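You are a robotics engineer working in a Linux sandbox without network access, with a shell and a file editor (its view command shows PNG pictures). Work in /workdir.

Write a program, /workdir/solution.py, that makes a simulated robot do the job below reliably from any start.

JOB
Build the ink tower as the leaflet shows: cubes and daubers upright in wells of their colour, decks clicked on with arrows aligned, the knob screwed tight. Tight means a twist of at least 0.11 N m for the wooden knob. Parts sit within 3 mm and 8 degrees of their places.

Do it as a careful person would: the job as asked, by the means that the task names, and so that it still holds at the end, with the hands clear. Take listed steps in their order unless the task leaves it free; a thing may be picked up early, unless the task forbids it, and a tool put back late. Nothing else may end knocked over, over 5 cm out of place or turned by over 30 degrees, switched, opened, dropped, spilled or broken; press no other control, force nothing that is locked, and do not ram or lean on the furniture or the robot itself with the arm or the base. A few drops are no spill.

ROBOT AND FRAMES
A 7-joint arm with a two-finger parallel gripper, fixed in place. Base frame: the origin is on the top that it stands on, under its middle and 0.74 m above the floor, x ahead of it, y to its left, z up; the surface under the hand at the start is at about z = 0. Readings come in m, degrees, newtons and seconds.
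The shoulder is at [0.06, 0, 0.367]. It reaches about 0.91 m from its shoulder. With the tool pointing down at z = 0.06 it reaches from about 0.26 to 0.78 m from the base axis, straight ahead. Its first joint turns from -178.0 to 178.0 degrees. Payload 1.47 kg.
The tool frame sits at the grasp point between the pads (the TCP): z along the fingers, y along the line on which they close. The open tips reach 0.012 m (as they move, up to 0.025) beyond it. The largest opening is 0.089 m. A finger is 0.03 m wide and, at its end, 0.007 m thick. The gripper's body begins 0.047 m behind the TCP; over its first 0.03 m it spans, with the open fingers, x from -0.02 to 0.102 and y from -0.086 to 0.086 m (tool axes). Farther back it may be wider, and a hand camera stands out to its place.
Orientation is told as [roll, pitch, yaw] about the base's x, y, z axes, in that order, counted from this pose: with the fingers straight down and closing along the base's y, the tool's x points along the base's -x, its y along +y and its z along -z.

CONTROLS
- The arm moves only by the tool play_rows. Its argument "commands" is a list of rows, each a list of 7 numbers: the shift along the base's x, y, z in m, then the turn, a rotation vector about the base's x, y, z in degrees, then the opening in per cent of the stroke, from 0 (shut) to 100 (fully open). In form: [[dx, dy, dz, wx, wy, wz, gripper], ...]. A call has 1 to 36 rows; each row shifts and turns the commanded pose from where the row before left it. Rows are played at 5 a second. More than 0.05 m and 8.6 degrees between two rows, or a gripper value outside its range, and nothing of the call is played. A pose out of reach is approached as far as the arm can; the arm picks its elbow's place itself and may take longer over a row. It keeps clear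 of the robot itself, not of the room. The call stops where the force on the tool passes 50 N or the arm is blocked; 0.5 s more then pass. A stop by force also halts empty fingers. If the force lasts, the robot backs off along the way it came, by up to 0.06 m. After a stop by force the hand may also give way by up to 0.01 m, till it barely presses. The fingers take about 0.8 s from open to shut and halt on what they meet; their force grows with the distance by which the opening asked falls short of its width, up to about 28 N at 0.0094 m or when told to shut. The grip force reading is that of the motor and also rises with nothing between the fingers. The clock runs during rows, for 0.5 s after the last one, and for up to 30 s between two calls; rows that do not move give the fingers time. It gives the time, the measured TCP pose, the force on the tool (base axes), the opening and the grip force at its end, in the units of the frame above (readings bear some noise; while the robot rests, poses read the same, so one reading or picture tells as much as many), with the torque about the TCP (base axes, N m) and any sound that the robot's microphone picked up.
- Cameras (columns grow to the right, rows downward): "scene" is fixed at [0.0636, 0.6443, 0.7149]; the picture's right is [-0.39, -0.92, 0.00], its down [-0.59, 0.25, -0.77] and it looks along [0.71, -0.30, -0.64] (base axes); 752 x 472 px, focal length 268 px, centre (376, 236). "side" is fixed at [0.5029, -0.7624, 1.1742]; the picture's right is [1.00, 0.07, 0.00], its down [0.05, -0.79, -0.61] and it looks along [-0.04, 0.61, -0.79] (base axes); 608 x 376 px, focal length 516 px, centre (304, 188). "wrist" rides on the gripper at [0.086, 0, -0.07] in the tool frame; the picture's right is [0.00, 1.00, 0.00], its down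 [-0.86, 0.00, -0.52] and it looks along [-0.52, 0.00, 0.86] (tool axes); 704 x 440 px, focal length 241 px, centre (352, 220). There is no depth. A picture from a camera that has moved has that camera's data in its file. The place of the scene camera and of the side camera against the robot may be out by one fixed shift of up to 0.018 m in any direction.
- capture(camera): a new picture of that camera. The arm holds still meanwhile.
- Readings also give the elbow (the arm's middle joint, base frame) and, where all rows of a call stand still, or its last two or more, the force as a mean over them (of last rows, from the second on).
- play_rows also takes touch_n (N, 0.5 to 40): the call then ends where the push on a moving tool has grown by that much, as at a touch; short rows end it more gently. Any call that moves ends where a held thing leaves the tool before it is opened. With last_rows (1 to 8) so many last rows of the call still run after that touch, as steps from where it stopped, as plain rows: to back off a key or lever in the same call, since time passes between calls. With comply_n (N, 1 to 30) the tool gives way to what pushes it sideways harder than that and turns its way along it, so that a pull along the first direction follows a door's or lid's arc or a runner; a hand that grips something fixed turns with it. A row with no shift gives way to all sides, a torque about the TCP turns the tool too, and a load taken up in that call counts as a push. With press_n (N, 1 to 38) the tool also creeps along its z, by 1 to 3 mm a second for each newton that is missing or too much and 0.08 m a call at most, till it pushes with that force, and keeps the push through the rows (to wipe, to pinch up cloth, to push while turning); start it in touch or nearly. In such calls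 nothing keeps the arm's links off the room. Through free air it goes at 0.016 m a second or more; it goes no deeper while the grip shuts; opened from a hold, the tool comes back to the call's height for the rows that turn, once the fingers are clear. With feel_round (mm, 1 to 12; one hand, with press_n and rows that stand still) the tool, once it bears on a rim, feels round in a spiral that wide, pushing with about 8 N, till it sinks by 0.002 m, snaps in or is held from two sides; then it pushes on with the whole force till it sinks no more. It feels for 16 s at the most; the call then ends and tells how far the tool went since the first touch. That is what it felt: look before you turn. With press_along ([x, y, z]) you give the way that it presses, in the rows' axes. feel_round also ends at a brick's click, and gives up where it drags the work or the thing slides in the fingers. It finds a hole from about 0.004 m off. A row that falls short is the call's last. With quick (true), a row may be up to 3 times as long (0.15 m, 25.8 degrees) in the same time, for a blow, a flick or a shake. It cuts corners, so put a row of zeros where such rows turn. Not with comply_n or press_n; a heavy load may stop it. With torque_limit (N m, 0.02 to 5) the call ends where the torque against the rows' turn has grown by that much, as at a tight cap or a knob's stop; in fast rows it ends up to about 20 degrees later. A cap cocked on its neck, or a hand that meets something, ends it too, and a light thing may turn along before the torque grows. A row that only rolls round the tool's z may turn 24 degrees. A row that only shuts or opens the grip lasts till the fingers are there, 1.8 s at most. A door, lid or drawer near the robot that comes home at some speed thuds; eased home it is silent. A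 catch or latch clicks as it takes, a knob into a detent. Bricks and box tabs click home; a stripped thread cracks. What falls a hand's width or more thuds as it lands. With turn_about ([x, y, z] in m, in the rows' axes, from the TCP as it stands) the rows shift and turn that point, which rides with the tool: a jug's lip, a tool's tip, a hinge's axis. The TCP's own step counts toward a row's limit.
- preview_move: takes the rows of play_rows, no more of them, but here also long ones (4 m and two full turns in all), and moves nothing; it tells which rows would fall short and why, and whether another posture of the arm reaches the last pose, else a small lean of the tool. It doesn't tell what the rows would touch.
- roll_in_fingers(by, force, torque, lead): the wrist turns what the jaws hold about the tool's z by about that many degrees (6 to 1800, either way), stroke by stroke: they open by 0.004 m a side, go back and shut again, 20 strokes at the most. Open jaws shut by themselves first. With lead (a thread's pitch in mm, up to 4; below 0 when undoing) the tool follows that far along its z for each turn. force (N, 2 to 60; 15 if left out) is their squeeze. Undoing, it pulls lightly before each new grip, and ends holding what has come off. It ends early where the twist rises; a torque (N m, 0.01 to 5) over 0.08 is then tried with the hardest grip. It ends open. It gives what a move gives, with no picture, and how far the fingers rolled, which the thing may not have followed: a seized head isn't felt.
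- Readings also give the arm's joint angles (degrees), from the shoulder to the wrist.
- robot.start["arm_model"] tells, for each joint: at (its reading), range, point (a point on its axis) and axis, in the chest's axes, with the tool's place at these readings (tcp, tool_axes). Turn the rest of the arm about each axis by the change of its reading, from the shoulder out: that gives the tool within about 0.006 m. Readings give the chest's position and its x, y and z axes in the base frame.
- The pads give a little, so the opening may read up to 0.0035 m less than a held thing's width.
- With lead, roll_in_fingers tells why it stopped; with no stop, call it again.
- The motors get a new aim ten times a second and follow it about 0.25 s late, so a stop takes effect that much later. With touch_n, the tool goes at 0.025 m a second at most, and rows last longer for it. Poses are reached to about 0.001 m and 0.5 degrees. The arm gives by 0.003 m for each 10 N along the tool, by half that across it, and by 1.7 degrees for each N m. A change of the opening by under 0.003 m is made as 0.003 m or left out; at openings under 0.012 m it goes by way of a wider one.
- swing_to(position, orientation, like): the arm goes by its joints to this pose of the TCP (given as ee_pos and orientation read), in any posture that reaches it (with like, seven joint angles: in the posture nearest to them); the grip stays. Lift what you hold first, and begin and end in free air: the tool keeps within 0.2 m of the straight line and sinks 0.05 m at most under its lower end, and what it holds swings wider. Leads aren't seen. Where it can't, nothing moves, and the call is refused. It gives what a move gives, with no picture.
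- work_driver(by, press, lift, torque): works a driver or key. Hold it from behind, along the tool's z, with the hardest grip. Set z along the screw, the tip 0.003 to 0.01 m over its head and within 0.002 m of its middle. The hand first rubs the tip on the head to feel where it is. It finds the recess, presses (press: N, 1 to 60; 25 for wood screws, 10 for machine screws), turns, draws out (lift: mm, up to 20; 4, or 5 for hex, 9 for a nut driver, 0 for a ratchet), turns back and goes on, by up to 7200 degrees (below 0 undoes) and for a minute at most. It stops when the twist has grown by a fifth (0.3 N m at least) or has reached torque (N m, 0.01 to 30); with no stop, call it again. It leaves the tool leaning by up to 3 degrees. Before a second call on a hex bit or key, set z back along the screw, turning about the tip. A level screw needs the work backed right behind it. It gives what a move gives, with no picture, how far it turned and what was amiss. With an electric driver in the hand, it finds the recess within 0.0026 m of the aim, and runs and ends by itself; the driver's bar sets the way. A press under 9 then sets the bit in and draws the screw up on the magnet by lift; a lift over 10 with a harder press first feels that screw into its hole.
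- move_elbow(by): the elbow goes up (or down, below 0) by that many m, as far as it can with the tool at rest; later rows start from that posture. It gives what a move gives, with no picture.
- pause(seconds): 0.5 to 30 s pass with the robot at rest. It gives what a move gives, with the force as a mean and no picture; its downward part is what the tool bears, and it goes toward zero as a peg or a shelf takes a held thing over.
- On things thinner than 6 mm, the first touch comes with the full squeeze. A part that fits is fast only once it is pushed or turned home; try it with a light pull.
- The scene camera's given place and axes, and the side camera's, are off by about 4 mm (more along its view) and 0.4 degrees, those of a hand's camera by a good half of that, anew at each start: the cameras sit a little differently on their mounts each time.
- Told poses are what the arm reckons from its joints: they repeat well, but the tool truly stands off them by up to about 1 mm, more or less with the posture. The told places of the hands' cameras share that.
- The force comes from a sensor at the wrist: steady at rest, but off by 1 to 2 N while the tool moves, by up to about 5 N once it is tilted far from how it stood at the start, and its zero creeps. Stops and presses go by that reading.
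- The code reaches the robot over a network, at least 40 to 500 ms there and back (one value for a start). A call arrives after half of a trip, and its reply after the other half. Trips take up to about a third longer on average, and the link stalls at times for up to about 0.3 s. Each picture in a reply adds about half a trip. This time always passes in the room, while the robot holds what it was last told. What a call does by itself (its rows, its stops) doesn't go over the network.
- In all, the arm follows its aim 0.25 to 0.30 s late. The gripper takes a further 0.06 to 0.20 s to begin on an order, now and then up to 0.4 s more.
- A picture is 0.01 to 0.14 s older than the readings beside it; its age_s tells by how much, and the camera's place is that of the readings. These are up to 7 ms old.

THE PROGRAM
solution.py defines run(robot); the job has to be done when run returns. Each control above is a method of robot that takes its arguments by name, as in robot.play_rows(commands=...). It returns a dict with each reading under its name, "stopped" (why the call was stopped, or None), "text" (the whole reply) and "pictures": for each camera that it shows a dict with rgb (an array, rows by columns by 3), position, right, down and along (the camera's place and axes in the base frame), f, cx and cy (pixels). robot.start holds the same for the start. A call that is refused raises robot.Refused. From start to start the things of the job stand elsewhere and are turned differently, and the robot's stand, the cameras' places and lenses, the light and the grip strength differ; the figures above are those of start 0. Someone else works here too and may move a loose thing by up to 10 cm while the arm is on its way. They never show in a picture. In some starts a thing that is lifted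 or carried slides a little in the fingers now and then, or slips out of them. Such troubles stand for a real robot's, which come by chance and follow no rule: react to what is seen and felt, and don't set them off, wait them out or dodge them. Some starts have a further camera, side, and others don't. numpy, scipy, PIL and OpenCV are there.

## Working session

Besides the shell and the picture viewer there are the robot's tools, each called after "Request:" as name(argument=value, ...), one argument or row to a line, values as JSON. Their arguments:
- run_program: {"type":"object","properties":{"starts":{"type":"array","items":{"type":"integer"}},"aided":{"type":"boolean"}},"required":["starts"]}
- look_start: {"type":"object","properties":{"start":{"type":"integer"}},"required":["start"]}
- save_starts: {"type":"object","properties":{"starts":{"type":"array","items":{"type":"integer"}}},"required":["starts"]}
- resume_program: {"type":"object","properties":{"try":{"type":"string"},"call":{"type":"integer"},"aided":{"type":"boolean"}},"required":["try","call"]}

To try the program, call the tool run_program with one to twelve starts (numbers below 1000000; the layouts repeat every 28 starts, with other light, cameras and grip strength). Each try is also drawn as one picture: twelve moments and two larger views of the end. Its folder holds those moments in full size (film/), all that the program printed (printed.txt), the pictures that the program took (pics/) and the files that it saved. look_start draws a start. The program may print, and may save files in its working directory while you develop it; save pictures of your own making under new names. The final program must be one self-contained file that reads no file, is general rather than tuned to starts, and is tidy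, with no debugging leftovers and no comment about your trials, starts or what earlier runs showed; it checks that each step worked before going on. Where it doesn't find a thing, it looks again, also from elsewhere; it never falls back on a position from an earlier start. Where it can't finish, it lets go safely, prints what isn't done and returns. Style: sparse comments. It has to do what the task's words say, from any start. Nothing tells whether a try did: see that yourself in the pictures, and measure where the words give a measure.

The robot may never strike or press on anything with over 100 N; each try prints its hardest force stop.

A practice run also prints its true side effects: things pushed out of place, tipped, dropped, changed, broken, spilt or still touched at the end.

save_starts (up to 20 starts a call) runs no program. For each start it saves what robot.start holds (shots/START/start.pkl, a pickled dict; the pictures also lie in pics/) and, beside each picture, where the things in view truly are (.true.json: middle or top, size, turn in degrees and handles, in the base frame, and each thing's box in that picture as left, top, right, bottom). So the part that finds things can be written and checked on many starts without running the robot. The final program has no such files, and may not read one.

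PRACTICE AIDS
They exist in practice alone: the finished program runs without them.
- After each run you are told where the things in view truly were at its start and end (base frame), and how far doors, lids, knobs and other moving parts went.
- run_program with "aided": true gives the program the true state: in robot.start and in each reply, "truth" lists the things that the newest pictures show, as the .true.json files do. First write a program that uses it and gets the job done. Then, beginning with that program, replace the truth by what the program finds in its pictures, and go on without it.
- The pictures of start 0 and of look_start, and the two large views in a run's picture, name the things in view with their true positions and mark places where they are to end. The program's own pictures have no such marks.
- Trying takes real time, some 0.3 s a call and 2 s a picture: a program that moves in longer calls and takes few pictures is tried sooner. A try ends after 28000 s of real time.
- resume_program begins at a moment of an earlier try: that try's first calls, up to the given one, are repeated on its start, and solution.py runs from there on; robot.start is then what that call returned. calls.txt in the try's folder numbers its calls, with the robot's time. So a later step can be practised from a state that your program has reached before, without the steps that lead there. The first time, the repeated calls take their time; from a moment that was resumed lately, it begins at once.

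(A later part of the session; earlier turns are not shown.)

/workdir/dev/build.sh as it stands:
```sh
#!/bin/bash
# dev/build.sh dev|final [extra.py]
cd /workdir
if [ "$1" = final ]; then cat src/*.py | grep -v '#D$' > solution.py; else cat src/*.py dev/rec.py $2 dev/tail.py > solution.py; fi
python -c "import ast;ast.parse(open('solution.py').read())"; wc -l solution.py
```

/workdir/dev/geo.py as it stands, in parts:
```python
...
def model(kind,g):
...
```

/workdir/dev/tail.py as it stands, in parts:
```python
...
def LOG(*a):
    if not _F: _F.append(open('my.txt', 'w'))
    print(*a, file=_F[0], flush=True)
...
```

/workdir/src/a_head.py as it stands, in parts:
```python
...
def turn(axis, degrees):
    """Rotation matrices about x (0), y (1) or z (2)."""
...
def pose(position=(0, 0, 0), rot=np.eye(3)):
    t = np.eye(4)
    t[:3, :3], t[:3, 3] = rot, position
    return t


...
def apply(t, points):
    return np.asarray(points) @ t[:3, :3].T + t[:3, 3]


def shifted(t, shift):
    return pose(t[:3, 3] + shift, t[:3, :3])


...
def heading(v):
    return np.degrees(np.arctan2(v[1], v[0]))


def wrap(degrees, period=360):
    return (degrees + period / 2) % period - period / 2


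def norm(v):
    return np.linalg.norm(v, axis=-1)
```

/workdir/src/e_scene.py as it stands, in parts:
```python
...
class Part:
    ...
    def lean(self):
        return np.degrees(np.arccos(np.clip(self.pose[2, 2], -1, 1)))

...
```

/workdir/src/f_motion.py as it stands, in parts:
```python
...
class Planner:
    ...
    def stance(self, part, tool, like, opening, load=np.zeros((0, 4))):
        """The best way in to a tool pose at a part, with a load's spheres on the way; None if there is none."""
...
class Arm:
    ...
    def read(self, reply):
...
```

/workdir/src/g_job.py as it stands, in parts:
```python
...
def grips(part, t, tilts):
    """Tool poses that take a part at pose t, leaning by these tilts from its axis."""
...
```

```bash
cd /workdir; cat src/e_scene.py src/f_motion.py
```

```text
# ---------------------------------------------------------------- the things on the table

# width: between the fingers; tips: the fingertips' height in an upright grip; lowest: that of a
# leaning finger's corner; depth: how far the part sinks into its place; repeat: its symmetry in degrees.
Kind = namedtuple('Kind', 'name width tips lowest depth repeat inks')
CUBE = Kind('cube', 0.032, 0.0085, 0.003, 0.006, 90, INKS)
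DAUBER = Kind('dauber', 0.0177, 0.013, 0.003, 0.009, 0, ['pink', 'red', 'green', 'blue'])
KNOB = Kind('knob', 0.03, 0.012, 0.003, 0.01, 0, ['wood'])
DECK = Kind('deck', 0.018, 0.02, 0.015, 0.008, 360, None)


class Part:
    """A part, its pose if known, and the place in the tower where it belongs."""

    def __init__(self, name, kind, model, place=None):
        self.name, self.kind, self.model, self.place = name, kind, model, place
        self.pose = None
        self.last_seen = None

    def resting(self, point, lean, yaw):
        """The pose on the table at a point: upright (0), on its side (90) or on its head (180)."""
        rot = turn(2, yaw) @ turn(1, lean)
        middle = rot @ self.model.centre
        height = -(self.model.edges[:, :3] @ rot[2]).min() if lean else 0.0
        return pose((point[0] - middle[0], point[1] - middle[1], height), rot)

    def yaws(self, lean):
        return np.arange(0, 360 if lean == 90 else self.kind.repeat or 1, 15)

    def lean(self):
        return np.degrees(np.arccos(np.clip(self.pose[2, 2], -1, 1)))

    def yaw(self):
        return heading(self.pose[:3, 2 if abs(self.pose[2, 2]) < 0.7 else 0])

    def middle(self):
        return apply(self.pose, self.model.centre)

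    def spheres(self):
        """Rows of x, y, z, radius that stand in for the part while it is carried."""
        low, high = self.model.low, self.model.high
        counts = (np.ceil((high - low)[:2] / 0.03) + 1).astype(int)
        return np.array([(x, y, 0.003, 0.003) for x in np.linspace(low[0] + 0.003, high[0] - 0.003, counts[0])
                         for y in np.linspace(low[1] + 0.003, high[1] - 0.003, counts[1])])


def tower_parts():
    """The base, and the other parts in the leaflet's order."""
    base = Part('tower base', DECK, deck_model(['pink', 'orange', 'red', 'purple'], 15, 51, 59))
    middle = Part('cube deck', DECK, deck_model(['yellow', 'green', 'teal', 'blue'], 5, 41, 49), UP * 0.051)
    top = Part('dauber deck', DECK._replace(tips=0.028), deck_model(DAUBER.inks, 5, 56, 66, True), UP * 0.092)
    knob = Part('knob', KNOB, knob_model(), UP * 0.148)
    parts = []
    for level, floor, kind, model, above in ((base, 0.015, CUBE, cube_model, middle), (middle, 0.056, CUBE, cube_model, top),
                                             (top, 0.097, DAUBER, dauber_model, knob)):
        parts += [Part(f'{ink} {kind.name}', kind, model(ink), np.r_[corner * WELL_PITCH, floor])
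                  for ink, corner in zip(level.model.inks, CORNERS)] + [above]
    return base, parts


def find_leaflet(views):
    """The pose of the backdrop: a white board whose foot and sides border on bare table."""
    cell = 0.005
    grid = SHOULDER * (1, 1, 0) + np.stack([*np.meshgrid(*[np.arange(-1, 1, cell)] * 2), np.zeros((400, 400))], -1)
    ground, raised = (np.float32(np.clip(sum(v.paleness(grid + UP * z) for v in views), -1, 1)) for z in (0, 0.03))
    near = np.stack(np.meshgrid(*[np.arange(-56, 57) * cell] * 2), -1)
    best = -np.inf, None
    for yaw in np.arange(0, 360, 2.0):
        back, side = np.moveaxis(near @ turn(2, yaw)[:2, :2], -1, 0)
        foot = np.sign(back) * (abs(back) < 0.025) * (abs(side) < 0.21)
        ends = np.sign(0.21 - abs(side)) * (abs(back - 0.016) < 0.015) * (abs(abs(side) - 0.21) < 0.05)
        score = sum(cv2.filter2D(layer, -1, np.float32(kernel / abs(kernel).sum()))
                    for layer, kernel in ((ground, foot), (raised, ends)))
        score[grid[..., :2] @ turn(2, yaw)[:2, 0] < 0.15] = -np.inf
        at = np.unravel_index(score.argmax(), score.shape)
        if score[at] > best[0]:
            best = score[at], pose(grid[at], turn(2, yaw) @ turn(0, 90))
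    return best[1]


class Scene:
    """What is known to stand where."""

    def __init__(self):
        self.tower, self.loose = tower_parts()
        self.stand = stand_model(), np.eye(4)
        self.backdrop = []

    def bodies(self, *skip):
        return [(p.model, p.pose) for p in [self.tower] + self.loose
                if p.pose is not None and p not in skip] + self.backdrop

    def occluders(self, *skip):
        return self.bodies(*skip) + [self.stand]

    def missing(self):
        return [p for p in [self.tower] + self.loose if p.pose is None]

    def distance(self, points, *skip):
        """How far these points are from the known things, up to 0.1 m."""
        nearest = np.full(points.shape[:-1], 0.1)
        for model, t in self.bodies(*skip):
            near = norm(points - apply(t, model.centre)) < model.radius + 0.1
            if near.any():
                nearest[near] = np.minimum(nearest[near], model.distance(apply(inverse(t), points[near])))
        return nearest

    def build_in(self, part):
        self.loose.remove(part)
        self.tower.model = self.tower.model.plus(part.model, part.place)

    def identify(self, part, view, poses, reach):
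        """The best pose of a part near these, its likeness, and the share of its edges that show."""
        model, others = part.model, self.occluders(part)
        score, t = view.match(model, poses, reach, others)
        if score is None or score < 0.3:
            return t, score, 0.0
        if part.kind.name == 'deck' and len(poses) > 1:
            t = view.match(model, [t @ pose(rot=turn(2, yaw)) for yaw in (-5, 0, 5)], 0.005, others)[1]
        free_yaw = part.kind.repeat or abs(t[2, 2]) < 0.5
        t, share = view.fit(model, t, (5, 5, 0, 0, 0, 8 if free_yaw else 0), others, reaches=(3, 2, 1.5))
        score = view.match(model, [t], 0, others)[0]
        if part.kind.inks and view.ink_at(model, t, others, part.kind.inks) != model.inks[0]:
            return t, 0.0, 0.0
        return t, score, share

    def vacant(self, part, t):
        """Whether a part could be there, given the other things."""
        middle = apply(t, part.model.centre) * (1, 1, 0) + UP * 0.004
        radius = min(part.model.high[0], 0.045) - 0.005
        return self.distance(middle[None], part)[0] > radius and stand_distance(middle) > radius

    def candidates(self, part, views, leans):
        """Rated poses of a part, the rating being its likeness in the two best views."""
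        deck, found, tried = part.kind.name == 'deck', [], []
        others = self.occluders(part)
        seeds = [(view, point) for view in views for point in view.seeds(part.model, others, 2 if deck else 4)]
        for view, point in sorted(seeds, key=lambda seed: norm(seed[0].camera[:3, 3] - seed[1])):
            if any(norm(point[:2] - p) < part.model.high[0] + 0.005 for p in tried):
                continue
            for lean in (0,) if deck else leans:
                poses = [part.resting(point, lean, yaw) for yaw in part.yaws(lean)]
                t, score, share = self.identify(part, view, poses, 0.03 if deck else 0.015)
                if score is None or score < 0.55 or not self.vacant(part, t):
                    continue
                tried.append(apply(t, part.model.centre)[:2])
                scores = [v.match(part.model, [t], 0.008, others)[0] for v in views
                          if v is not view and v.sees(part.model, t) > 0.7]
                second = max([s for s in scores if s is not None], default=score - 0.05)
                found.append(((score + second) / 2 + 0.15 * (share - 0.6), part, t))
        return found

    def find(self, parts, views, leans=(0,)):
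        """Search whole pictures for parts, the large ones first; tells which were found."""
        found = []
        for kinds in (['deck'], ['cube'], ['dauber', 'knob']):
            rated = [c for p in parts if p.kind.name in kinds for c in self.candidates(p, views, leans)]
            for rating, part, t in sorted(rated, key=lambda c: -c[0]):
                if rating > (0.68 if kinds == ['deck'] else 0.7) and part not in found and self.vacant(part, t):
                    part.pose = part.last_seen = t
                    found.append(part)
                    LOG('      found', part.name, '%.2f' % rating, t[:3, 3], 'lean %.0f' % part.lean()) if len(views) < 4 or rating < .8 else 0  #D
        return found

    def confirm(self, part, view, reach=0.008):
        """Refine a part's pose: True if it shows there, False if it doesn't, None if out of sight."""
        if view.sees(part.model, part.pose) < 0.45:
            return None
        t, score, share = self.identify(part, view, [part.pose], reach)
        LOG('      confirm', part.name, 'score %.2f share %.2f' % (score or -1, share), (t - part.pose)[:2, 3] * 1000) if (score or 0) + 0.4 * share < 0.95 else 0  #D
        if score is None:
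            return None
        if score + 0.4 * share < 0.82:
            return False
        part.pose = part.last_seen = t
        return True

    def update(self, view, around, *skip):
        """Check the things near a point, and find those that are no longer where they were."""
        near = [p for p in [self.tower] + self.loose
                if p.pose is not None and p not in skip and norm(p.pose[:2, 3] - around[:2]) < 0.2]
        doubtful = [p for p in near if self.confirm(p, view) is False]
        self.find(doubtful + self.missing(), [view])


# ---------------------------------------------------------------- planning

# A way to stand at a part: the tool's pose there, the pose it comes from, and the posture for that.
Stance = namedtuple('Stance', 'cost tool hover posture')


def best_posture(tool, like, pull=0.1):
    """The cost of the most natural posture for a tool pose, and that posture."""
    last_joint = np.arange(-174.0, 175.0, 1.5)
    for fine in (False, True):
        q = postures(tool, last_joint)
        if not len(q):
            return np.inf, None
        # With the upper arm upright, joints 1 and 3 trade angles too fast for the coarse steps.
        shoulder = 1 if fine else np.clip(abs(q[:, 1]) / 25, 0.02, 1)
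        clearance = self_clearance(*arm_frames(q))
        cost = shoulder * (abs(q[:, 2]) + 0.5 * abs(wrap(q[:, 0] - heading(tool[:3, 3] - SHOULDER)))) + 0.3 * abs(q[:, 4])
        cost += 4 * np.maximum(q[:, 3] - 172, 0) + 4 * np.maximum(48 - q[:, 3], 0) + np.maximum(abs(q[:, 6]) - 155, 0)
        cost += np.where(clearance < 0.008, np.inf, 3000 * np.maximum(0.03 - clearance, 0))
        change = abs(q - like)
        k = (cost + pull * (change.sum(1) - (1 - shoulder) * change[:, [0, 2]].sum(1))).argmin()
        last_joint = q[k, 6] + np.linspace(-1.5, 1.5, 121)
    return cost[k], q[k]


def pose_of(q):
    _, rot, tcp = arm_frames(q[None])
    return pose(tcp[0], rot[0])


def above(point, height, yaw, tilt=0.0, reach=(0.3, 0.6)):
    """A tool pose over a point, drawn into the ring that the arm reaches with ease."""
    out = (point - SHOULDER) * (1, 1, 0)
    return tool_pose(SHOULDER * (1, 1, 0) + out * np.clip(norm(out), *reach) / norm(out) + UP * height, yaw, tilt)


def attitude(tool):
    """The yaw and tilt of a tool pose."""
    yaw = heading(tool[:3, 1]) - 90
    along = turn(2, -yaw) @ tool[:3, 2]
    return yaw, np.degrees(np.arctan2(-along[0], -along[2]))


def spheres_at(links_rot_tcp, balls):
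    _, rot, tcp = links_rot_tcp
    return tcp[:, None] + np.einsum('nij,kj->nki', rot, balls[:, :3])


class Planner:
    """Finds stances and ways that keep clear of the things in a scene."""

    def __init__(self, scene):
        self.scene = scene
        self.failed = []

    def crowding(self, tool, balls, *skip):
        """The cost of having the hand there; inf if it would touch something."""
        points, radii = apply(tool, balls[:, :3]), balls[:, 3]
        body = radii > 0.008
        gap, lifted = (self.scene.distance(points + UP * z, *skip) - radii for z in (0, 0.005))
        gap[body] = np.minimum(gap, points[:, 2] - radii)[body]
        stand = (stand_distance(points) - radii).min()
        if (gap < np.where(body, 0.003, 0.001)).any() or stand < 0.018:
            return np.inf
        tight = 1 - np.where(body, gap / 0.018, lifted / 0.007)
        return 250 * max(tight.max(), 0) ** 2 + 6000 * max(0.032 - stand, 0)

    def stance(self, part, tool, like, opening, load=np.zeros((0, 4))):
        """The best way in to a tool pose at a part, with a load's spheres on the way; None if there is none."""
        balls = np.vstack([hand_spheres(opening), hand_spheres(part.kind.width)])
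        tight = self.crowding(tool, balls, part)
        if tight == np.inf or not len(postures(tool)):
            return None
        habit = 1.5 * abs(attitude(tool)[1]) + 150 * sum(abs(tool - t).max() < 0.02 for t in self.failed)
        out = (tool[:3, 3] - SHOULDER) * (1, 1, 0)
        sideways = out / norm(out) * np.sign(0.45 - norm(out))
        ways = [UP * 0.09, UP * 0.085 + sideways * 0.03, UP * 0.06 + sideways * 0.06]
        if abs(tool[2, 2]) < 0.99:
            ways.append(-tool[:3, 2] * 0.09)
        best = None
        for k, way in enumerate(ways):
            on_way = max(self.crowding(shifted(tool, way * s), np.vstack([balls, load]) if s > 0.2 else balls, part)
                         for s in (0.12, 0.3, 0.5, 0.75, 1))
            first, posture = best_posture(shifted(tool, way), like) if on_way < np.inf else (np.inf, None)
            last, q = best_posture(tool, posture, 1.5) if first < np.inf else (np.inf, None)
            if last == np.inf:
                continue
            links = arm_frames(np.array([q, posture]))[0]
            if norm(links[0] - links[1]).max() > 0.14 or (self.scene.distance(links, part) - LINK_RADII).min() < 0.015:
                continue
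            cost = max(tight, on_way) + (first + last) / 2 + 0.08 * abs(posture - like).sum() + habit + 20 * (k > 0)
            if best is None or cost < best.cost:
                best = Stance(cost, tool, shifted(tool, way), posture)
            if on_way <= tight + 20 and first < last + 20:
                break
        return best

    def passable(self, a, b, balls, *skip):
        """Whether the arm can go by its joints from one posture to another."""
        frames = arm_frames(np.linspace(a, b, int(abs(b - a).max() / 3) + 4))
        points = spheres_at(frames, balls)
        things = np.minimum((self.scene.distance(points, *skip) - balls[:, 3]).min(1),
                            (self.scene.distance(frames[0], *skip) - LINK_RADII).min(1))
        itself = np.minimum((stand_distance(points) - balls[:, 3]).min(1), self_clearance(*frames))
        height = (points[..., 2] - balls[:, 3]).min(1)
        gone, left = (norm(points - points[k]).max(1) for k in (0, -1))
        return all((gap > np.minimum(np.minimum(gap[0] + slope * gone, gap[-1] + slope * left), wanted) - 0.004).all()
                   for gap, slope, wanted in ((things, 0.1, 0.028), (itself, 0, 0.03), (height, 0.1, 0.085)))

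    def routes(self, start, goal, balls, *skip):
        """Clear chains of postures to a goal, the lowest first."""
        def raised(q, by):
            if not by:
                return q
            tool = pose_of(q)
            yaw, tilt = attitude(tool)
            ease = min(by / 0.2, 1)
            tool = above(tool[:3, 3], min(tool[2, 3] + by, 0.4), yaw, tilt * (1 - ease), (0.2 + 0.14 * ease, 0.8 - 0.3 * ease))
            effort, posture = best_posture(tool, q, 0.6)
            return posture if effort < np.inf and self.crowding(tool, balls, *skip) < np.inf else None

        rises = (0, 0.05, 0.1, 0.17, 0.25)
        outs, ins = ([raised(q, by) for by in rises] for q in (start, goal))
        for i, j in sorted(np.ndindex(5, 5), key=lambda ij: sum(ij) + 2 * np.count_nonzero(ij)):
            chain = [start] + [outs[i]] * (i > 0) + [ins[j]] * (j > 0) + [goal]
            if all(q is not None for q in chain) and all(self.passable(a, b, balls, *skip) for a, b in zip(chain, chain[1:])):
                yield chain[1:]


# ---------------------------------------------------------------- the robot

class Arm:
    """The robot's readings, its moves and what it holds."""

    def __init__(self, robot, planner):
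        self.robot, self.planner = robot, planner
        self.opening = STROKE
        self.held = self.grasp = None
        self.correction = np.eye(4)
        self.read(robot.start)
        self.aim = self.tool

    def read(self, reply):
        self.reply, self.width, self.q = reply, reply['width'], np.array(reply['joint angles'])
        self.tool = pose(reply['ee_pos'], Rotation.from_euler('xyz', reply['orientation'], degrees=True).as_matrix() @ DOWN)
        if reply['stopped']:
            self.aim = self.tool
        if self.held:
            part = self.held
            part.pose = part.last_seen = self.tool @ self.grasp
            if self.width < part.kind.width - 0.008:
                self.held = part.pose = None
                raise Trouble(f'the {part.name} slipped out of the fingers')

    def spheres(self):
        balls = hand_spheres(np.clip(self.width, 0.01, STROKE))
        if self.held:
            load = self.held.spheres()
            balls = np.vstack([balls, np.c_[apply(self.grasp, load[:, :3]), load[:, 3]]])
        return balls

    def rows(self, goal, step):
        shift = goal[:3, 3] - self.aim[:3, 3]
        roll = Rotation.from_matrix(goal[:3, :3] @ self.aim[:3, :3].T).as_rotvec(degrees=True)
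        count = int(np.clip(np.ceil(max(norm(shift) / step, norm(roll) / 8)), 1, 36))
        return [np.r_[shift / count, roll / count, min(100 * self.opening / STROKE, 100)].tolist()] * count

    def move(self, goal, step=0.025, **options):
        """Go straight to a pose; tells whether the move was stopped."""
        rows, self.aim = self.rows(goal, step), goal
        self.read(self.robot.play_rows(commands=rows, **options))
        LOG('      move', self.reply['ee_pos'], (self.tool[:3, 3] - goal[:3, 3]) * 1000, self.reply['ft_force'], options or '', (self.reply['stopped'] or '')[:70])  #D
        if not options and norm(self.tool[:3, 3] - goal[:3, 3]) > 0.005:
            self.aim = self.tool
            raise Trouble('the arm fell short of its aim')
        return bool(self.reply['stopped'])

    def stay(self, rows=1, **options):
        self.read(self.robot.play_rows(commands=self.rows(self.aim, 1) * rows, **options))
        LOG('      stay', self.reply['ee_pos'], self.width, self.reply['ft_force'], self.reply.get('mean force'), options or '', (self.reply['stopped'] or '')[:70], self.reply.get('heard', ''))  #D
        if options:
            self.aim = self.tool

    def set_fingers(self, opening):
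        self.opening = opening
        self.stay()

    def reaches(self, goal):
        return 'fall short' not in self.robot.preview_move(commands=self.rows(goal, 0.02))['text']

    def swing(self, goal):
        """Go by the joints to a posture, in pieces that stay near their straight lines."""
        tcp = arm_frames(np.linspace(self.q, goal, 11))[2]
        if norm(tcp - np.linspace(tcp[0], tcp[-1], 11)).max() > 0.15 or tcp[:, 2].min() < tcp[[0, -1], 2].min() - 0.035:
            self.swing((self.q + goal) / 2)
        tool = pose_of(goal)
        angles = Rotation.from_matrix(tool[:3, :3] @ DOWN).as_euler('xyz', degrees=True)
        reply = self.robot.swing_to(position=tool[:3, 3].tolist(), orientation=angles.tolist(), like=goal.tolist())
        self.aim = tool
        LOG('      swing', tool[:3, 3] * 1000, np.round(attitude(tool)), goal.round(), 'dq %.0f' % abs(reply['joint angles'] - goal).max(), reply['time'], (reply['stopped'] or '')[:90])  #D
        self.read(reply)
        if reply['stopped']:
            raise Trouble('the arm was stopped on its way')

    def travel(self, goal):
        for _ in range(3):
            for chain in self.planner.routes(self.q, goal, self.spheres(), self.held):
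                start = self.q
                try:
                    for q in chain:
                        self.swing(q)
                    return
                except self.robot.Refused:
                    LOG('      REFUSED', self.q.round(), q.round())  #D
                    if self.q is not start:
                        break
            else:
                break
        raise Trouble('there is no clear way')

    def look(self):
        picture = self.robot.capture(camera='wrist')['pictures']['wrist']
        return View(picture, self.correction, self.tool, np.clip(self.width, 0.002, STROKE))
```

```bash
cd /workdir; cat src/g_job.py; cat dev/rec.py dev/tail.py
```

```text
# ---------------------------------------------------------------- the job

def spread_for(part):
    """The opening with which the fingers go round a part."""
    return part.kind.width + 0.014


def grips(part, t, tilts):
    """Tool poses that take a part at pose t, leaning by these tilts from its axis."""
    kind = part.kind
    if t[2, 2] < -0.5:
        t = t @ pose(UP * part.model.high[2], turn(1, 180))
    fingers = hand_spheres(kind.width)
    for tilt in tilts:
        height = max(kind.tips, kind.lowest + 0.015 * np.sin(np.radians(abs(tilt))))
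        for yaw in range(0, 360, 90 if kind.repeat else 30):
            tool = t @ tool_pose(UP * height, yaw, tilt) @ pose((0, 0, -tip_reach(kind.width)))
            if abs(tool[2, 1]) < 0.1 and tool[2, 2] < -0.5:
                lowest = (apply(tool, fingers[:, :3])[:, 2] - fingers[:, 3])[fingers[:, 3] < 0.008].min()
                yield shifted(tool, UP * max(0.0035 - lowest, 0))


def load_of(part, grasp):
    balls = part.spheres()
    return np.c_[apply(grasp, balls[:, :3]), balls[:, 3]]


class Builder:
    """Finds the parts and puts them together."""

    def __init__(self, robot):
        self.scene = Scene()
        self.planner = Planner(self.scene)
        self.arm = Arm(robot, self.planner)
        self.table = np.zeros((0, 2))

    # ---- looking

    def view_from(self, point, height, yaw):
        """A picture from over a point, from higher up if need be; None if the arm can't get there."""
        arm = self.arm
        for z in np.arange(height, 0.42, 0.04):
            tool = above(point, z, yaw)
            effort, posture = best_posture(tool, arm.q)
            if effort < 150 and self.planner.crowding(shifted(tool, -UP * 0.012), arm.spheres(), arm.held) < 1:
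                arm.travel(posture)
                return arm.look()
        return None

    def quarters(self, point):
        """Four yaws round the compass, from the side to which the wrist is turned."""
        return heading(point - SHOULDER) + np.array([48, 136, 224, 312])[::1 if self.arm.q[6] > 0 else -1]

    def survey(self):
        arm, scene = self.arm, self.scene
        views = [View(arm.robot.start['pictures']['wrist'], tool=arm.tool)]
        arm.move(shifted(arm.tool, UP * max(0.36 - arm.tool[2, 3], 0)))
        point = above(arm.tool[:3, 3], 0, 0, reach=(0.33, 0.38))[:3, 3]
        views += filter(None, [self.view_from(point, 0.36, yaw) for yaw in self.quarters(point)])
        scene.backdrop = [(backdrop_model(), find_leaflet(views))]
        scene.find(scene.missing(), views)
        LOG('survey', scene.backdrop[0][1][:2, 3], heading(scene.backdrop[0][1][:, 0]), [p.name for p in scene.missing()])  #D

    def calibrate(self):
        """Measure the hand camera's offset on the tower base."""
        arm, scene, tower = self.arm, self.scene, self.scene.tower
        self.search(tower)
        views = []
        for yaw, height in zip(self.quarters(tower.pose[:3, 3]), (0.2, 0.11, 0.17, 0.11)):
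            view = self.view_from(tower.pose[:3, 3], height, yaw)
            if view is None:
                continue
            before = tower.pose
            if not scene.confirm(tower, view, 0.02) or (views and norm(tower.pose[:3, 3] - before[:3, 3]) > 0.015):
                tower.pose = None
                scene.find([tower], [view])
                raise Trouble('the tower base is not where it was seen')
            views.append(view)
        if len(views) < 3:
            raise Trouble('the tower base cannot be seen from enough sides')
        arm.correction, tower.pose = calibrate(views, tower.model, tower.pose)
        shares = [view.fit(tower.model, tower.pose, (0.5, 0.5, 0.5, 0, 0, 0.2), reaches=(1.5,))[1] for view in views]
        LOG('calibrated', arm.correction[:3, 3] * 1000, tower.pose[:2, 3] * 1000, np.array(shares))  #D
        if min(shares) < 0.45:
            raise Trouble('the views of the tower base disagree')
        for part in scene.loose:
            if part.pose is not None:
                scene.confirm(part, max(views, key=lambda v: v.sees(part.model, part.pose)), 0.015)
        scene.find(scene.missing(), views)

    def outlooks(self, part):
        """Points, heights and yaws from which to search for a part."""
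        scene = self.scene
        known = [p.last_seen[:3, 3] for p in [scene.tower] + scene.loose if p.last_seen is not None]
        chosen = [self.arm.tool[:3, 3] if part.last_seen is None else part.last_seen[:3, 3]]
        known += [np.r_[xy, 0] for xy in self.table]
        for _ in range(min(len(known), 5)):
            chosen.append(max(known, key=lambda p: min(norm((p - c)[:2]) for c in chosen)))
        for point in chosen[part.last_seen is None:]:
            for yaw in self.quarters(point)[[0, 2, 3] if point is not chosen[0] else slice(None)]:
                yield point, 0.22, yaw

    def search(self, part):
        """Look round till a part is found, standing or fallen."""
        if part.pose is not None:
            return
        views = []
        for point, height, yaw in self.outlooks(part):
            view = self.view_from(point, height, yaw)
            if view is not None:
                views = views[-1:] + [view]
                self.scene.find(self.scene.missing(), views)
                LOG('   search', part.name, [p.name for p in self.scene.missing()])  #D
                if part.pose is not None:
                    return
        raise Trouble(f'the {part.name} is nowhere to be seen')

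    def measure_tower(self, view):
        """Refine the tower's pose; False if it doesn't show where it was."""
        scene, tower = self.scene, self.scene.tower
        others = scene.occluders(tower)
        t, share = view.fit(tower.model, tower.pose, (2, 2, 0.7, 0, 0, 2), others)
        if share < 0.6:
            guess = view.match(tower.model, [tower.pose @ pose(rot=turn(2, a)) for a in (0, -4, 4)], 0.015, others)[1]
            t, share = max((t, share), view.fit(tower.model, guess, (3, 3, 0.7, 0, 0, 3), others), key=lambda fit: fit[1])
        LOG('   tower', (t[:3, 3] - tower.pose[:3, 3]) * 1000, 'z %.2f yaw %.2f share %.2f' % (t[2, 3] * 1000, wrap(heading(t[:, 0]) - heading(tower.pose[:, 0])), share))  #D
        if share < 0.45:
            return False
        tower.pose = tower.last_seen = shifted(t, UP * (np.clip(t[2, 3], -0.002, 0.002) - t[2, 3]))
        return True

    # ---- choosing

    def seats(self, part, grasp=None):
        """Stances that put a part into its place, the best first; a deck's grasp leaves only one."""
        t = self.scene.tower.pose @ pose(part.place)
        tools = [t @ inverse(grasp)] if part.kind.repeat == 360 and grasp is not None else grips(part, t, [0])
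        found = [self.planner.stance(part, tool, self.arm.q, part.kind.width + 0.008) for tool in tools]
        found = [s._replace(cost=s.cost + 400 * (s.tool[:2, 0] @ (t - self.scene.tower.pose)[:2, 3]))
                 for s in found if s and norm((s.hover - s.tool)[:2, 3]) < 1e-6]
        return sorted(found, key=lambda s: s.cost)

    def picks(self, part, t, tilts):
        """Stances that take a part at pose t, the best first."""
        found = [self.planner.stance(part, tool, self.arm.q, spread_for(part), load_of(part, inverse(tool) @ t))
                 for tool in grips(part, t, tilts)]
        return sorted(filter(None, found), key=lambda s: s.cost)

    def direct_picks(self, part, t):
        """Upright grips after which a part can go straight into the tower."""
        picks = self.picks(part, t, [0])
        if part.kind.repeat != 360:
            return picks
        pairs = [(pick, self.seats(part, inverse(pick.tool) @ t)) for pick in picks]
        return sorted((pick._replace(cost=pick.cost + seats[0].cost / 2) for pick, seats in pairs if seats), key=lambda s: s.cost)

    def choose_pick(self, part):
        """The stance in which to take a part, and whether it then has to be set down and taken anew."""
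        upright = part.lean() < 45
        direct = self.direct_picks(part, part.pose) if upright else []
        if direct and direct[0].cost < 220:
            return direct[0], False
        tilts = (0, 15, -15, 25, -25, 35, -35, 45, -45, 52, -52) if upright else (35, -35, 45, -45, 55, -55)
        for pick in self.picks(part, part.pose, tilts)[:6]:
            if direct and direct[0].cost < pick.cost + 60:
                break
            if self.resting_place(part, pick.tool, inverse(pick.tool) @ part.pose, pick.posture):
                return pick, True
        if not direct:
            raise Trouble(f'there is no way to take the {part.name}')
        return direct[0], False

    def resting_place(self, part, taken, grasp, like):
        """A stance that sets a part down where it is easy to take; a fallen part is turned a quarter."""
        tilt = attitude(taken)[1]
        if (taken @ grasp)[2, 2] < 0.7:
            tilt -= 90 * np.sign(tilt)
        hull = cv2.convexHull(np.float32(self.table))
        grid = np.stack(np.meshgrid(*[np.arange(-0.7, 0.7, 0.02)] * 2), -1).reshape(-1, 2)
        spots = np.array([(x, y, 0.004) for x, y in grid if cv2.pointPolygonTest(hull, (x, y), True) > -0.01])
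        size = norm(part.model.high[:2])
        room = np.minimum(self.scene.distance(spots, part), self.scene.distance(spots, part, *self.scene.loose) - 0.02) - size
        cost = 0.1 * norm(spots - taken[:3, 3]) + np.maximum(abs(norm((spots - SHOULDER)[:, :2]) - 0.45) - 0.12, 0)
        order = np.argsort(cost - np.minimum(room, 0.06))
        tried = []
        for spot in spots[order][room[order] > 0.008]:
            if len(tried) == 8:
                break
            if any(norm(spot - other) < 0.05 for other in tried):
                continue
            tried.append(spot)
            found = []
            for yaw in range(0, 360, 30):
                t = tool_pose((0, 0, 0), yaw, tilt) @ grasp
                shift = (spot - apply(t, part.model.centre)) * (1, 1, 0) - UP * apply(t, part.model.edges[:, :3])[:, 2].min()
                found.append(self.planner.stance(part, tool_pose(shift, yaw, tilt), like, spread_for(part), load_of(part, grasp)))
            for stance in sorted(filter(None, found), key=lambda s: s.cost)[:3]:
                t = stance.tool @ grasp
                if t[2, 2] < 0.7 or any(pick.cost < 220 for pick in self.direct_picks(part, t)):
                    return stance
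        return None

    # ---- handling

    def go_to(self, stance):
        try:
            self.arm.travel(stance.posture)
        except Trouble:
            self.planner.failed.append(stance.tool)
            raise

    def pick(self, part):
        """Take a part up; tells whether it has to be set down and taken anew."""
        arm, scene = self.arm, self.scene
        stance, aside = self.choose_pick(part)
        for _ in range(4):
            LOG('   pick', part.name, 'cost %.0f' % stance.cost, np.round(attitude(stance.tool)), (stance.hover - stance.tool)[:3, 3] * 1000, 'aside' if aside else '')  #D
            self.go_to(stance)
            if arm.width < spread_for(part) + 0.02:
                arm.set_fingers(spread_for(part) + 0.025)
            view, before = arm.look(), part.pose
            if not scene.confirm(part, view):
                part.pose = None
            scene.update(view, before[:3, 3], part)
            if part.pose is None:
                raise Trouble(f'the {part.name} is not where it was seen')
            tool = min(grips(part, part.pose, [attitude(inverse(pose(rot=before[:3, :3])) @ stance.tool)[1]]),
                       key=lambda t: abs(t - stance.tool).sum(), default=stance.tool) if before[2, 2] > -0.5 else \
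                part.pose @ inverse(before) @ stance.tool
            LOG('   seen', (part.pose - before)[:3, 3] * 1000)  #D
            fresh = self.planner.stance(part, tool, arm.q, spread_for(part), load_of(part, inverse(tool) @ part.pose))
            if fresh and abs(tool - stance.tool)[:3, 3].max() < 0.015 and fresh.cost < stance.cost + 100:
                break
            stance, aside = self.choose_pick(part)
        else:
            raise Trouble(f'the {part.name} does not keep still')
        self.grip(part, tool, fresh.hover)
        return aside

    def grip(self, part, tool, hover):
        arm = self.arm
        arm.opening = spread_for(part)
        arm.move(shifted(tool, (hover - tool)[:3, 3] * 0.8))
        if not arm.reaches(tool):
            self.planner.failed.append(tool)
            raise Trouble(f'the arm cannot get at the {part.name} this way')
        arm.move(tool, 0.006, touch_n=7)
        if norm((arm.tool - tool)[:3, 3]) > 0.003:
            self.planner.failed.append(tool)
            raise Trouble(f'the hand met something on its way to the {part.name}')
        arm.set_fingers(0)
        if abs(arm.width - part.kind.width) > 0.0025:
            raise Trouble(f'the fingers did not close properly on the {part.name}')
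        grasp = inverse(tool) @ part.pose
        grasp[[0, 2], 3] = (inverse(arm.tool) @ part.pose)[[0, 2], 3]
        arm.held, arm.grasp, self.taken = part, grasp, tool
        arm.read(arm.reply)
        arm.grasp, self.clarity = self.in_hand(arm.look())
        LOG('   gripped', (arm.grasp - grasp)[:3, 3] * 1000, 'share %.2f' % self.clarity)  #D
        arm.move(shifted(arm.aim, (hover - tool)[:3, 3]))

    def in_hand(self, view):
        """The held part's pose in the tool frame, and the share of its edges that show."""
        arm = self.arm
        level = turn(2, attitude(arm.tool)[0])
        t, share = view.fit(arm.held.model, arm.tool @ arm.grasp, (2, 0.3, 0, 0, 0, 0.3 if arm.held.kind.repeat else 0),
                            self.scene.occluders(arm.held), level, (3, 2, 1.5))
        return inverse(arm.tool) @ t, share

    def check_grip(self, view):
        arm = self.arm
        grasp, share = self.in_hand(view)
        LOG('   in hand', (grasp - arm.grasp)[:3, 3] * 1000, 'share %.2f' % share, arm.width)  #D
        if norm((grasp - arm.grasp)[:3, 3]) > 0.0012 or share < self.clarity - 0.3:
            raise Trouble(f'the {arm.held.name} has slid in the fingers')

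    def let_go(self, way, gap=0.008):
        arm = self.arm
        part, arm.held = arm.held, None
        arm.set_fingers(part.kind.width + gap)
        arm.move(shifted(arm.aim, way))

    def set_down(self):
        """Put the held part on the table, where it is easy to take."""
        arm, part = self.arm, self.arm.held
        for _ in range(3):
            stance = self.resting_place(part, self.taken, arm.grasp, arm.q)
            if stance is None:
                raise Trouble(f'there is no room to set the {part.name} down')
            LOG('   set down', stance.tool[:3, 3], np.round(attitude(stance.tool)))  #D
            self.go_to(stance)
            self.scene.update(arm.look(), stance.tool[:3, 3], part)
            balls = np.vstack([hand_spheres(spread_for(part)), load_of(part, arm.grasp)])
            if self.planner.crowding(stance.tool, balls, part) < np.inf:
                break
        else:
            raise Trouble(f'there is no room to set the {part.name} down')
        way = (stance.hover - stance.tool)[:3, 3]
        arm.move(shifted(stance.tool, way * 0.3))
        arm.move(shifted(stance.tool, -UP * 0.004), 0.003, touch_n=3)
        if arm.tool[2, 3] > stance.tool[2, 3] + 0.02:
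            raise Trouble(f'the {part.name} met something above the table')
        self.let_go(way, 0.014)
        part.pose = part.last_seen = part.resting(part.middle(), 90 * round(part.lean() / 90), part.yaw())

    def insert(self, part):
        """Bring the held part into its place."""
        arm, tower = self.arm, self.scene.tower
        for _ in range(3):
            seats = self.seats(part, arm.grasp)
            if not seats:
                raise Trouble(f'there is no way to bring the {part.name} to its place')
            LOG('   seat cost %.0f' % seats[0].cost)  #D
            self.go_to(seats[0])
            view, planned = arm.look(), tower.pose
            self.check_grip(view)
            if self.measure_tower(view):
                break
            tower.pose = None
            self.scene.find([tower], [view])
            self.search(tower)
        else:
            raise Trouble('the tower cannot be measured')
        for attempt in range(3):
            rot = (tower.pose @ inverse(planned) @ seats[0].tool)[:3, :3]
            seat = pose(apply(tower.pose, part.place) - rot @ arm.grasp[:3, 3], rot)
            over = shifted(seat, UP * (part.kind.depth + 0.004))
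            if attempt == 0:
                arm.move(shifted(over, UP * 0.06))
            arm.move(over)
            view = arm.look()
            self.check_grip(view)
            if part.kind.name != 'deck' and self.measure_tower(view):
                seat = pose(apply(tower.pose, part.place) - rot @ arm.grasp[:3, 3], rot)
            if self.lower(part, seat, attempt == 2):
                return seat
        raise Trouble(f'the {part.name} does not go into its place')

    def lower(self, part, seat, feel):
        """Lower the held part from just over its place; tells whether it went in."""
        arm = self.arm
        for height in (0.002, 0.0015):
            error = (seat - arm.tool)[:3, 3]
            if norm(error[:2]) > 0.0003:
                arm.move(pose(arm.aim[:3, 3] + error + UP * (part.kind.depth + height), seat[:3, :3]))
        LOG('   aligned', (arm.tool - seat)[:3, 3] * 1000)  #D
        arm.move(shifted(arm.aim, UP * (seat[2, 3] - 0.003 - arm.tool[2, 3])), 0.002, touch_n=4)
        LOG('   touched', (arm.tool - seat)[:3, 3] * 1000, 'tool frame', (inverse(seat) @ arm.tool)[:2, 3] * 1000)  #D
        short = part.kind.depth - 0.0025
        if feel and arm.tool[2, 3] - seat[2, 3] > short:
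            arm.stay(4, press_n=10, feel_round=3)
            LOG('   felt', (arm.tool - seat)[:3, 3] * 1000)  #D
        return arm.tool[2, 3] - seat[2, 3] < short

    def click(self, part, seat):
        arm = self.arm
        for force in (25, 36):
            arm.stay(8, press_n=force)
            LOG('   pressed', (arm.tool - seat)[:3, 3] * 1000, [l for l in arm.reply['text'].split('\n') if 'heard' in l])  #D
            if 'snap' in arm.reply['text']:
                return
        raise Trouble(f'the {part.name} did not click')

    def verify(self, part):
        """Check by sight that a part sits in its place."""
        arm, scene, tower = self.arm, self.scene, self.scene.tower
        view = arm.look()
        for yaw in self.quarters(tower.pose[:3, 3])[:3]:
            part.pose = tower.pose @ pose(part.place)
            if view is not None and (part.kind.name == 'deck' or self.measure_tower(view)):
                home = part.pose = tower.pose @ pose(part.place)
                t, score, share = scene.identify(part, view, [home], 0.004)
                off = inverse(home) @ t
                LOG('   verify', off[:3, 3] * 1000, 'tool frame', (inverse(arm.tool)[:3, :3] @ (t - home)[:3, 3])[:2] * 1000, 'yaw %.1f score %.2f share %.2f' % (heading(off[:, 0]), score or -1, share))  #D
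                if score and score + 0.4 * share > 0.65 and norm(off[:3, 3]) < 0.0025 and abs(heading(off[:, 0])) < 6:
                    if part.kind.name == 'deck':
                        tower.pose = t @ pose(-part.place)
                    return
            view = self.view_from(tower.pose[:3, 3], part.place[2] + 0.14, yaw)
        part.pose = None
        raise Trouble(f'the {part.name} is not seen in its place')

    def install(self, part):
        for _ in range(4):
            self.search(part)
            if not self.pick(part):
                break
            self.set_down()
        else:
            raise Trouble(f'the {part.name} cannot be taken upright')
        seat = self.insert(part)
        if part.kind.name == 'deck':
            self.click(part, seat)
        if part.kind is KNOB:
            self.screw(part, seat)
        self.let_go(UP * 0.085)
        self.verify(part)
        self.scene.build_in(part)

    def screw(self, part, seat):
        raise SystemExit

    def recover(self):
        """Get the hand free and empty."""
        arm = self.arm
        if not arm.held and arm.opening < arm.width:
            arm.set_fingers(min(arm.width + 0.012, STROKE))
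        tool = arm.tool
        if self.planner.crowding(shifted(tool, -UP * 0.025), arm.spheres(), arm.held) > 1 or tool[2, 3] < 0.1:
            arm.move(shifted(tool, (UP - tool[:3, 2]) * 0.035))
        if arm.held:
            self.set_down()

    def persist(self, step, *args, tries=8):
        """Carry out a step, trying again after trouble; tells whether it worked."""
        for attempt in range(tries):
            try:
                if attempt:
                    self.recover()
                step(*args)
                return True
            except (Trouble, self.arm.robot.Refused) as trouble:
                print(f'Trouble: {trouble}')
                LOG('!! TROUBLE', trouble, 'call', NCALL())  #D
        return False

    def build(self):
        scene = self.scene
        if not (self.persist(self.survey, tries=3) and self.persist(self.calibrate, tries=4)):
            return
        for part in scene.missing():
            self.persist(self.search, part, tries=1)
        self.table = np.array([p.pose[:2, 3] for p in [scene.tower] + scene.loose if p.pose is not None])
        for part in list(scene.loose):
            LOG('==', part.name, 'call', NCALL(), 'time', self.arm.reply['time'])  #D
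            self.planner.failed.clear()
            if not self.persist(self.install, part):
                return


def run(robot):
    builder = Builder(robot)
    builder.build()
    left = [part.name for part in builder.scene.loose]
    print('Not done: ' + ', '.join(left) if left else 'The tower is built and its knob is tight.')


class Recorder:
    def __init__(self, robot):
        self._r, self.Refused, self.start, self.log = robot, robot.Refused, robot.start, []
        self._keep('start', {}, robot.start)

    def _keep(self, name, kw, out):
        import pickle
        o = out
        if isinstance(out, dict):
            o = dict(out)
            o['pictures'] = {k: {a: (b if a != 'rgb' else None) for a, b in p.items()} for k, p in out.get('pictures', {}).items()}
        self.log.append((name, kw, o))
        with open('log.pkl', 'ab') as f:
            pickle.dump((name, kw, o), f)

    def __getattr__(self, name):
        def call(**kw):
            try:
                out = getattr(self._r, name)(**kw)
            except self.Refused as e:
                self._keep(name, kw, 'REFUSED ' + str(e))
                raise
            self._keep(name, kw, out)
            return out
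        return call


import time as _time, traceback as _tb
np.set_printoptions(precision=2, suppress=True, linewidth=250)
_F = []
def LOG(*a):
    if not _F: _F.append(open('my.txt', 'w'))
    print(*a, file=_F[0], flush=True)
_run = run
_R = []
def NCALL(): return len(_R[0].log) - 1
def run(robot):
    _R.append(Recorder(robot)); t0 = _time.time()
    try: _run(_R[0])
    except SystemExit: pass
    except Exception: LOG(_tb.format_exc()); print(_tb.format_exc()[-300:])
    LOG('END real %.0f cpu %.0f calls %d' % (_time.time() - t0, _time.process_time(), NCALL()))
```

```bash
cd /workdir; python - <<'E'
import re
p='src/f_motion.py'; s=open(p).read()
s=s.replace("if norm(links[0] - links[1]).max() > 0.14 or","if norm(links[0] - links[1]).max() > 0.2 or")
open(p,'w').write(s)
p='src/g_job.py'; s=open(p).read()
old=s[s.index("            tool = min(grips(part, part.pose, [attitude"):s.index("            LOG('   seen'")]
s=s.replace(old,"            tool = following(stance.tool, part, before)\n")
s=s.replace('''def load_of(part, grasp):''','''def following(tool, part, before):
    """A grip that was planned for a part's former pose, moved along with the part."""
    yaw = wrap(part.yaw() - yaw_of(before), 360 if 45 < part.lean() < 135 else part.kind.repeat or 1e-9)
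    middle = apply(before, part.model.centre)
    return pose(part.middle(), turn(2, yaw)) @ shifted(tool, -middle)


def load_of(part, grasp):''')
s=s.replace('''        self.table = np.zeros((0, 2))
''','''        self.table = np.zeros((0, 2))
        self.taken = self.clarity = None
''')
s=s.replace("part.yaw() - yaw_of","yaw_of(part.pose) - yaw_of").replace("part.yaw()","yaw_of(part.pose)")
open(p,'w').write(s)
p='src/e_scene.py'; s=open(p).read()
s=s.replace('''    def yaw(self):
        return heading(self.pose[:3, 2 if abs(self.pose[2, 2]) < 0.7 else 0])

''','')
s=s.replace('''class Part:''','''def yaw_of(t):
    """The heading of a standing or a fallen part."""
    return heading(t[:3, 2 if abs(t[2, 2]) < 0.7 else 0])


class Part:''')
open(p,'w').write(s)
E
grep -n "yaw()" src/*.py dev/*.py; cat dev/p1.py; dev/build.sh dev
```

```text
# offline planner test with true poses
from v1 import *
class Fake:
    Refused=KeyError
    def __init__(s,d): s.start=dict(d,stopped=None)
def setup(s):
    d=pickle.load(open(f'../shots/{s}/start.pkl','rb')); T=truth(s); b=Builder(Fake(d)); sc=b.scene
    for p in [sc.tower]+sc.loose:
        n=p.name if p.name!='knob' else 'wooden knob'
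        p.pose=p.last_seen=tp(T[n]) if n in T else pose((-.125,.284,0))
    f=f'/tmp/leaf{s}.npy'
    if not os.path.exists(f): np.save(f,find_leaflet([View(d['pictures']['wrist'],tool=toolof(d))]+[View(d['pictures'][k]) for k in d['pictures'] if k!='wrist']))
    sc.backdrop=[(backdrop_model(),np.load(f))]
    b.table=np.array([p.pose[:2,3] for p in [sc.tower]+sc.loose]); return b
def go(b,q,out):
    ch=next(b.planner.routes(b.arm.q,q,b.arm.spheres(),b.arm.held),None)
    if ch is None: out.append('NOROUTE'); 
    elif len(ch)>1: out.append('v%d'%len(ch))
    b.arm.q=q
if __name__=='__main__':
  for s in map(int,sys.argv[1:]):
    b=setup(s); sc=b.scene; arm=b.arm; t0=time.time(); line=[]
    for p in list(sc.loose):
        out=[]; show=False
        try:
            for k in range(3):
                st,aside=b.choose_pick(p); arm.width=.06; go(b,st.posture,out)
                out.append('%.0f'%st.cost+('@%.0f'%attitude(st.tool)[1] if aside else '')); show|=aside or st.cost>150
                arm.held=p; arm.grasp=inverse(st.tool)@p.pose; arm.width=p.kind.width
                if not aside: break
                r=b.resting_place(p,st.tool,arm.grasp,arm.q); go(b,r.posture,out); p.pose=r.tool@arm.grasp; arm.held=None
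            se=b.seats(p,arm.grasp)
            if not se: out.append('NOSEAT')
            else: go(b,se[0].posture,out); out.append('s%.0f'%se[0].cost+('F' if abs(se[0].posture[4])>100 else '')); show|=se[0].cost>150
        except Trouble as e: out.append('NO '+str(e))
        arm.held=None; sc.build_in(p)
        if show or 'NO' in ''.join(out): line.append(p.name+' '+' '.join(out))
    t=sc.backdrop[0][1]; print(s,'%.0fs leaf %.2f %.2f %.0f'%(time.time()-t0,t[0,3],t[1,3],heading(t[:,0])),' | '.join(line),flush=True)
1510 solution.py
```

Request:
run_program(
  starts=[3],
)

```text
start 3: the program ran to its end; ended at 434 s after 215 calls; force stops 0; side effects: tower poppy is still touched; picture: runs/007_start3/film.png
truly, at the start (base frame, m): tower base middle [0.327, -0.081, 0.03], turned -98.0 degrees; sealed pink cube middle [0.27, 0.305, 0.011], turned -121.0 degrees; sealed orange cube middle [0.485, -0.121, 0.011], turned 54.0 degrees; sealed red cube middle [0.175, 0.356, 0.011], turned 13.0 degrees; sealed purple cube middle [0.23, 0.113, 0.011], turned -78.0 degrees; sealed yellow cube middle [0.26, 0.167, 0.011], turned -37.0 degrees; sealed green cube middle [0.744, -0.153, 0.011], turned -105.0 degrees; sealed teal cube middle [0.377, 0.233, 0.011], turned 123.0 degrees; sealed blue cube middle [0.69, -0.027, 0.011], turned 118.0 degrees; pink dauber middle [0.456, -0.309, 0.02], turned 30.0 degrees; red dauber middle [0.227, 0.214, 0.02], turned -153.0 degrees; green dauber middle [0.645, -0.156, 0.02], turned 34.0 degrees; blue dauber middle [0.417, 0.268, 0.02], turned -18.0 degrees; cube deck middle [0.432, 0.06, 0.025], turned -79.0 degrees; dauber deck middle [0.576, -0.064, 0.033], turned -38.0 degrees; wooden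 knob middle [0.663, -0.25, 0.015], turned -17.0 degrees
truly, at the end (base frame, m): tower base middle [0.327, -0.081, 0.03], turned -98.0 degrees; sealed pink cube middle [0.301, -0.048, 0.026], turned 82.0 degrees; sealed orange cube middle [0.294, -0.105, 0.026], turned 82.0 degrees; sealed red cube middle [0.351, -0.113, 0.116], turned -97.0 degrees; sealed purple cube middle [0.23, 0.113, 0.011], turned -78.0 degrees; sealed yellow cube middle [0.26, 0.167, 0.011], turned -37.0 degrees; sealed green cube middle [0.744, -0.153, 0.011], turned -105.0 degrees; sealed teal cube middle [0.377, 0.233, 0.011], turned 123.0 degrees; sealed blue cube middle [0.69, -0.027, 0.011], turned 118.0 degrees; pink dauber middle [0.456, -0.309, 0.02], turned 30.0 degrees; red dauber middle [0.227, 0.214, 0.02], turned -153.0 degrees; green dauber middle [0.645, -0.156, 0.02], turned 34.0 degrees; blue dauber middle [0.417, 0.268, 0.02], turned -18.0 degrees; cube deck middle [0.432, 0.06, 0.025], turned -79.0 degrees; dauber deck middle [0.576, -0.064, 0.033], turned -38.0 degrees; wooden knob middle [0.663, -0.25, 0.015], turned -17.0 degrees
Trouble: the pink cube has slid in the fingers
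Trouble: the red cube has slid in the fingers
Trouble: the red cube has slid in the fingers
Trouble: the red cube has slid in the fingers
Trouble: the red cube has slid in the fingers
Trouble: the red cube has slid in the fingers
Trouble: the red cube has slid in the fingers
Trouble: the red cube has slid in the fingers
Trouble: the red cube has slid in the fingers
Not done: red cube, purple cube, cube deck, yellow cube, green cube, teal cube, blue cube, dauber deck, pink dauber, red dauber, green dauber, blue dauber, knob
```

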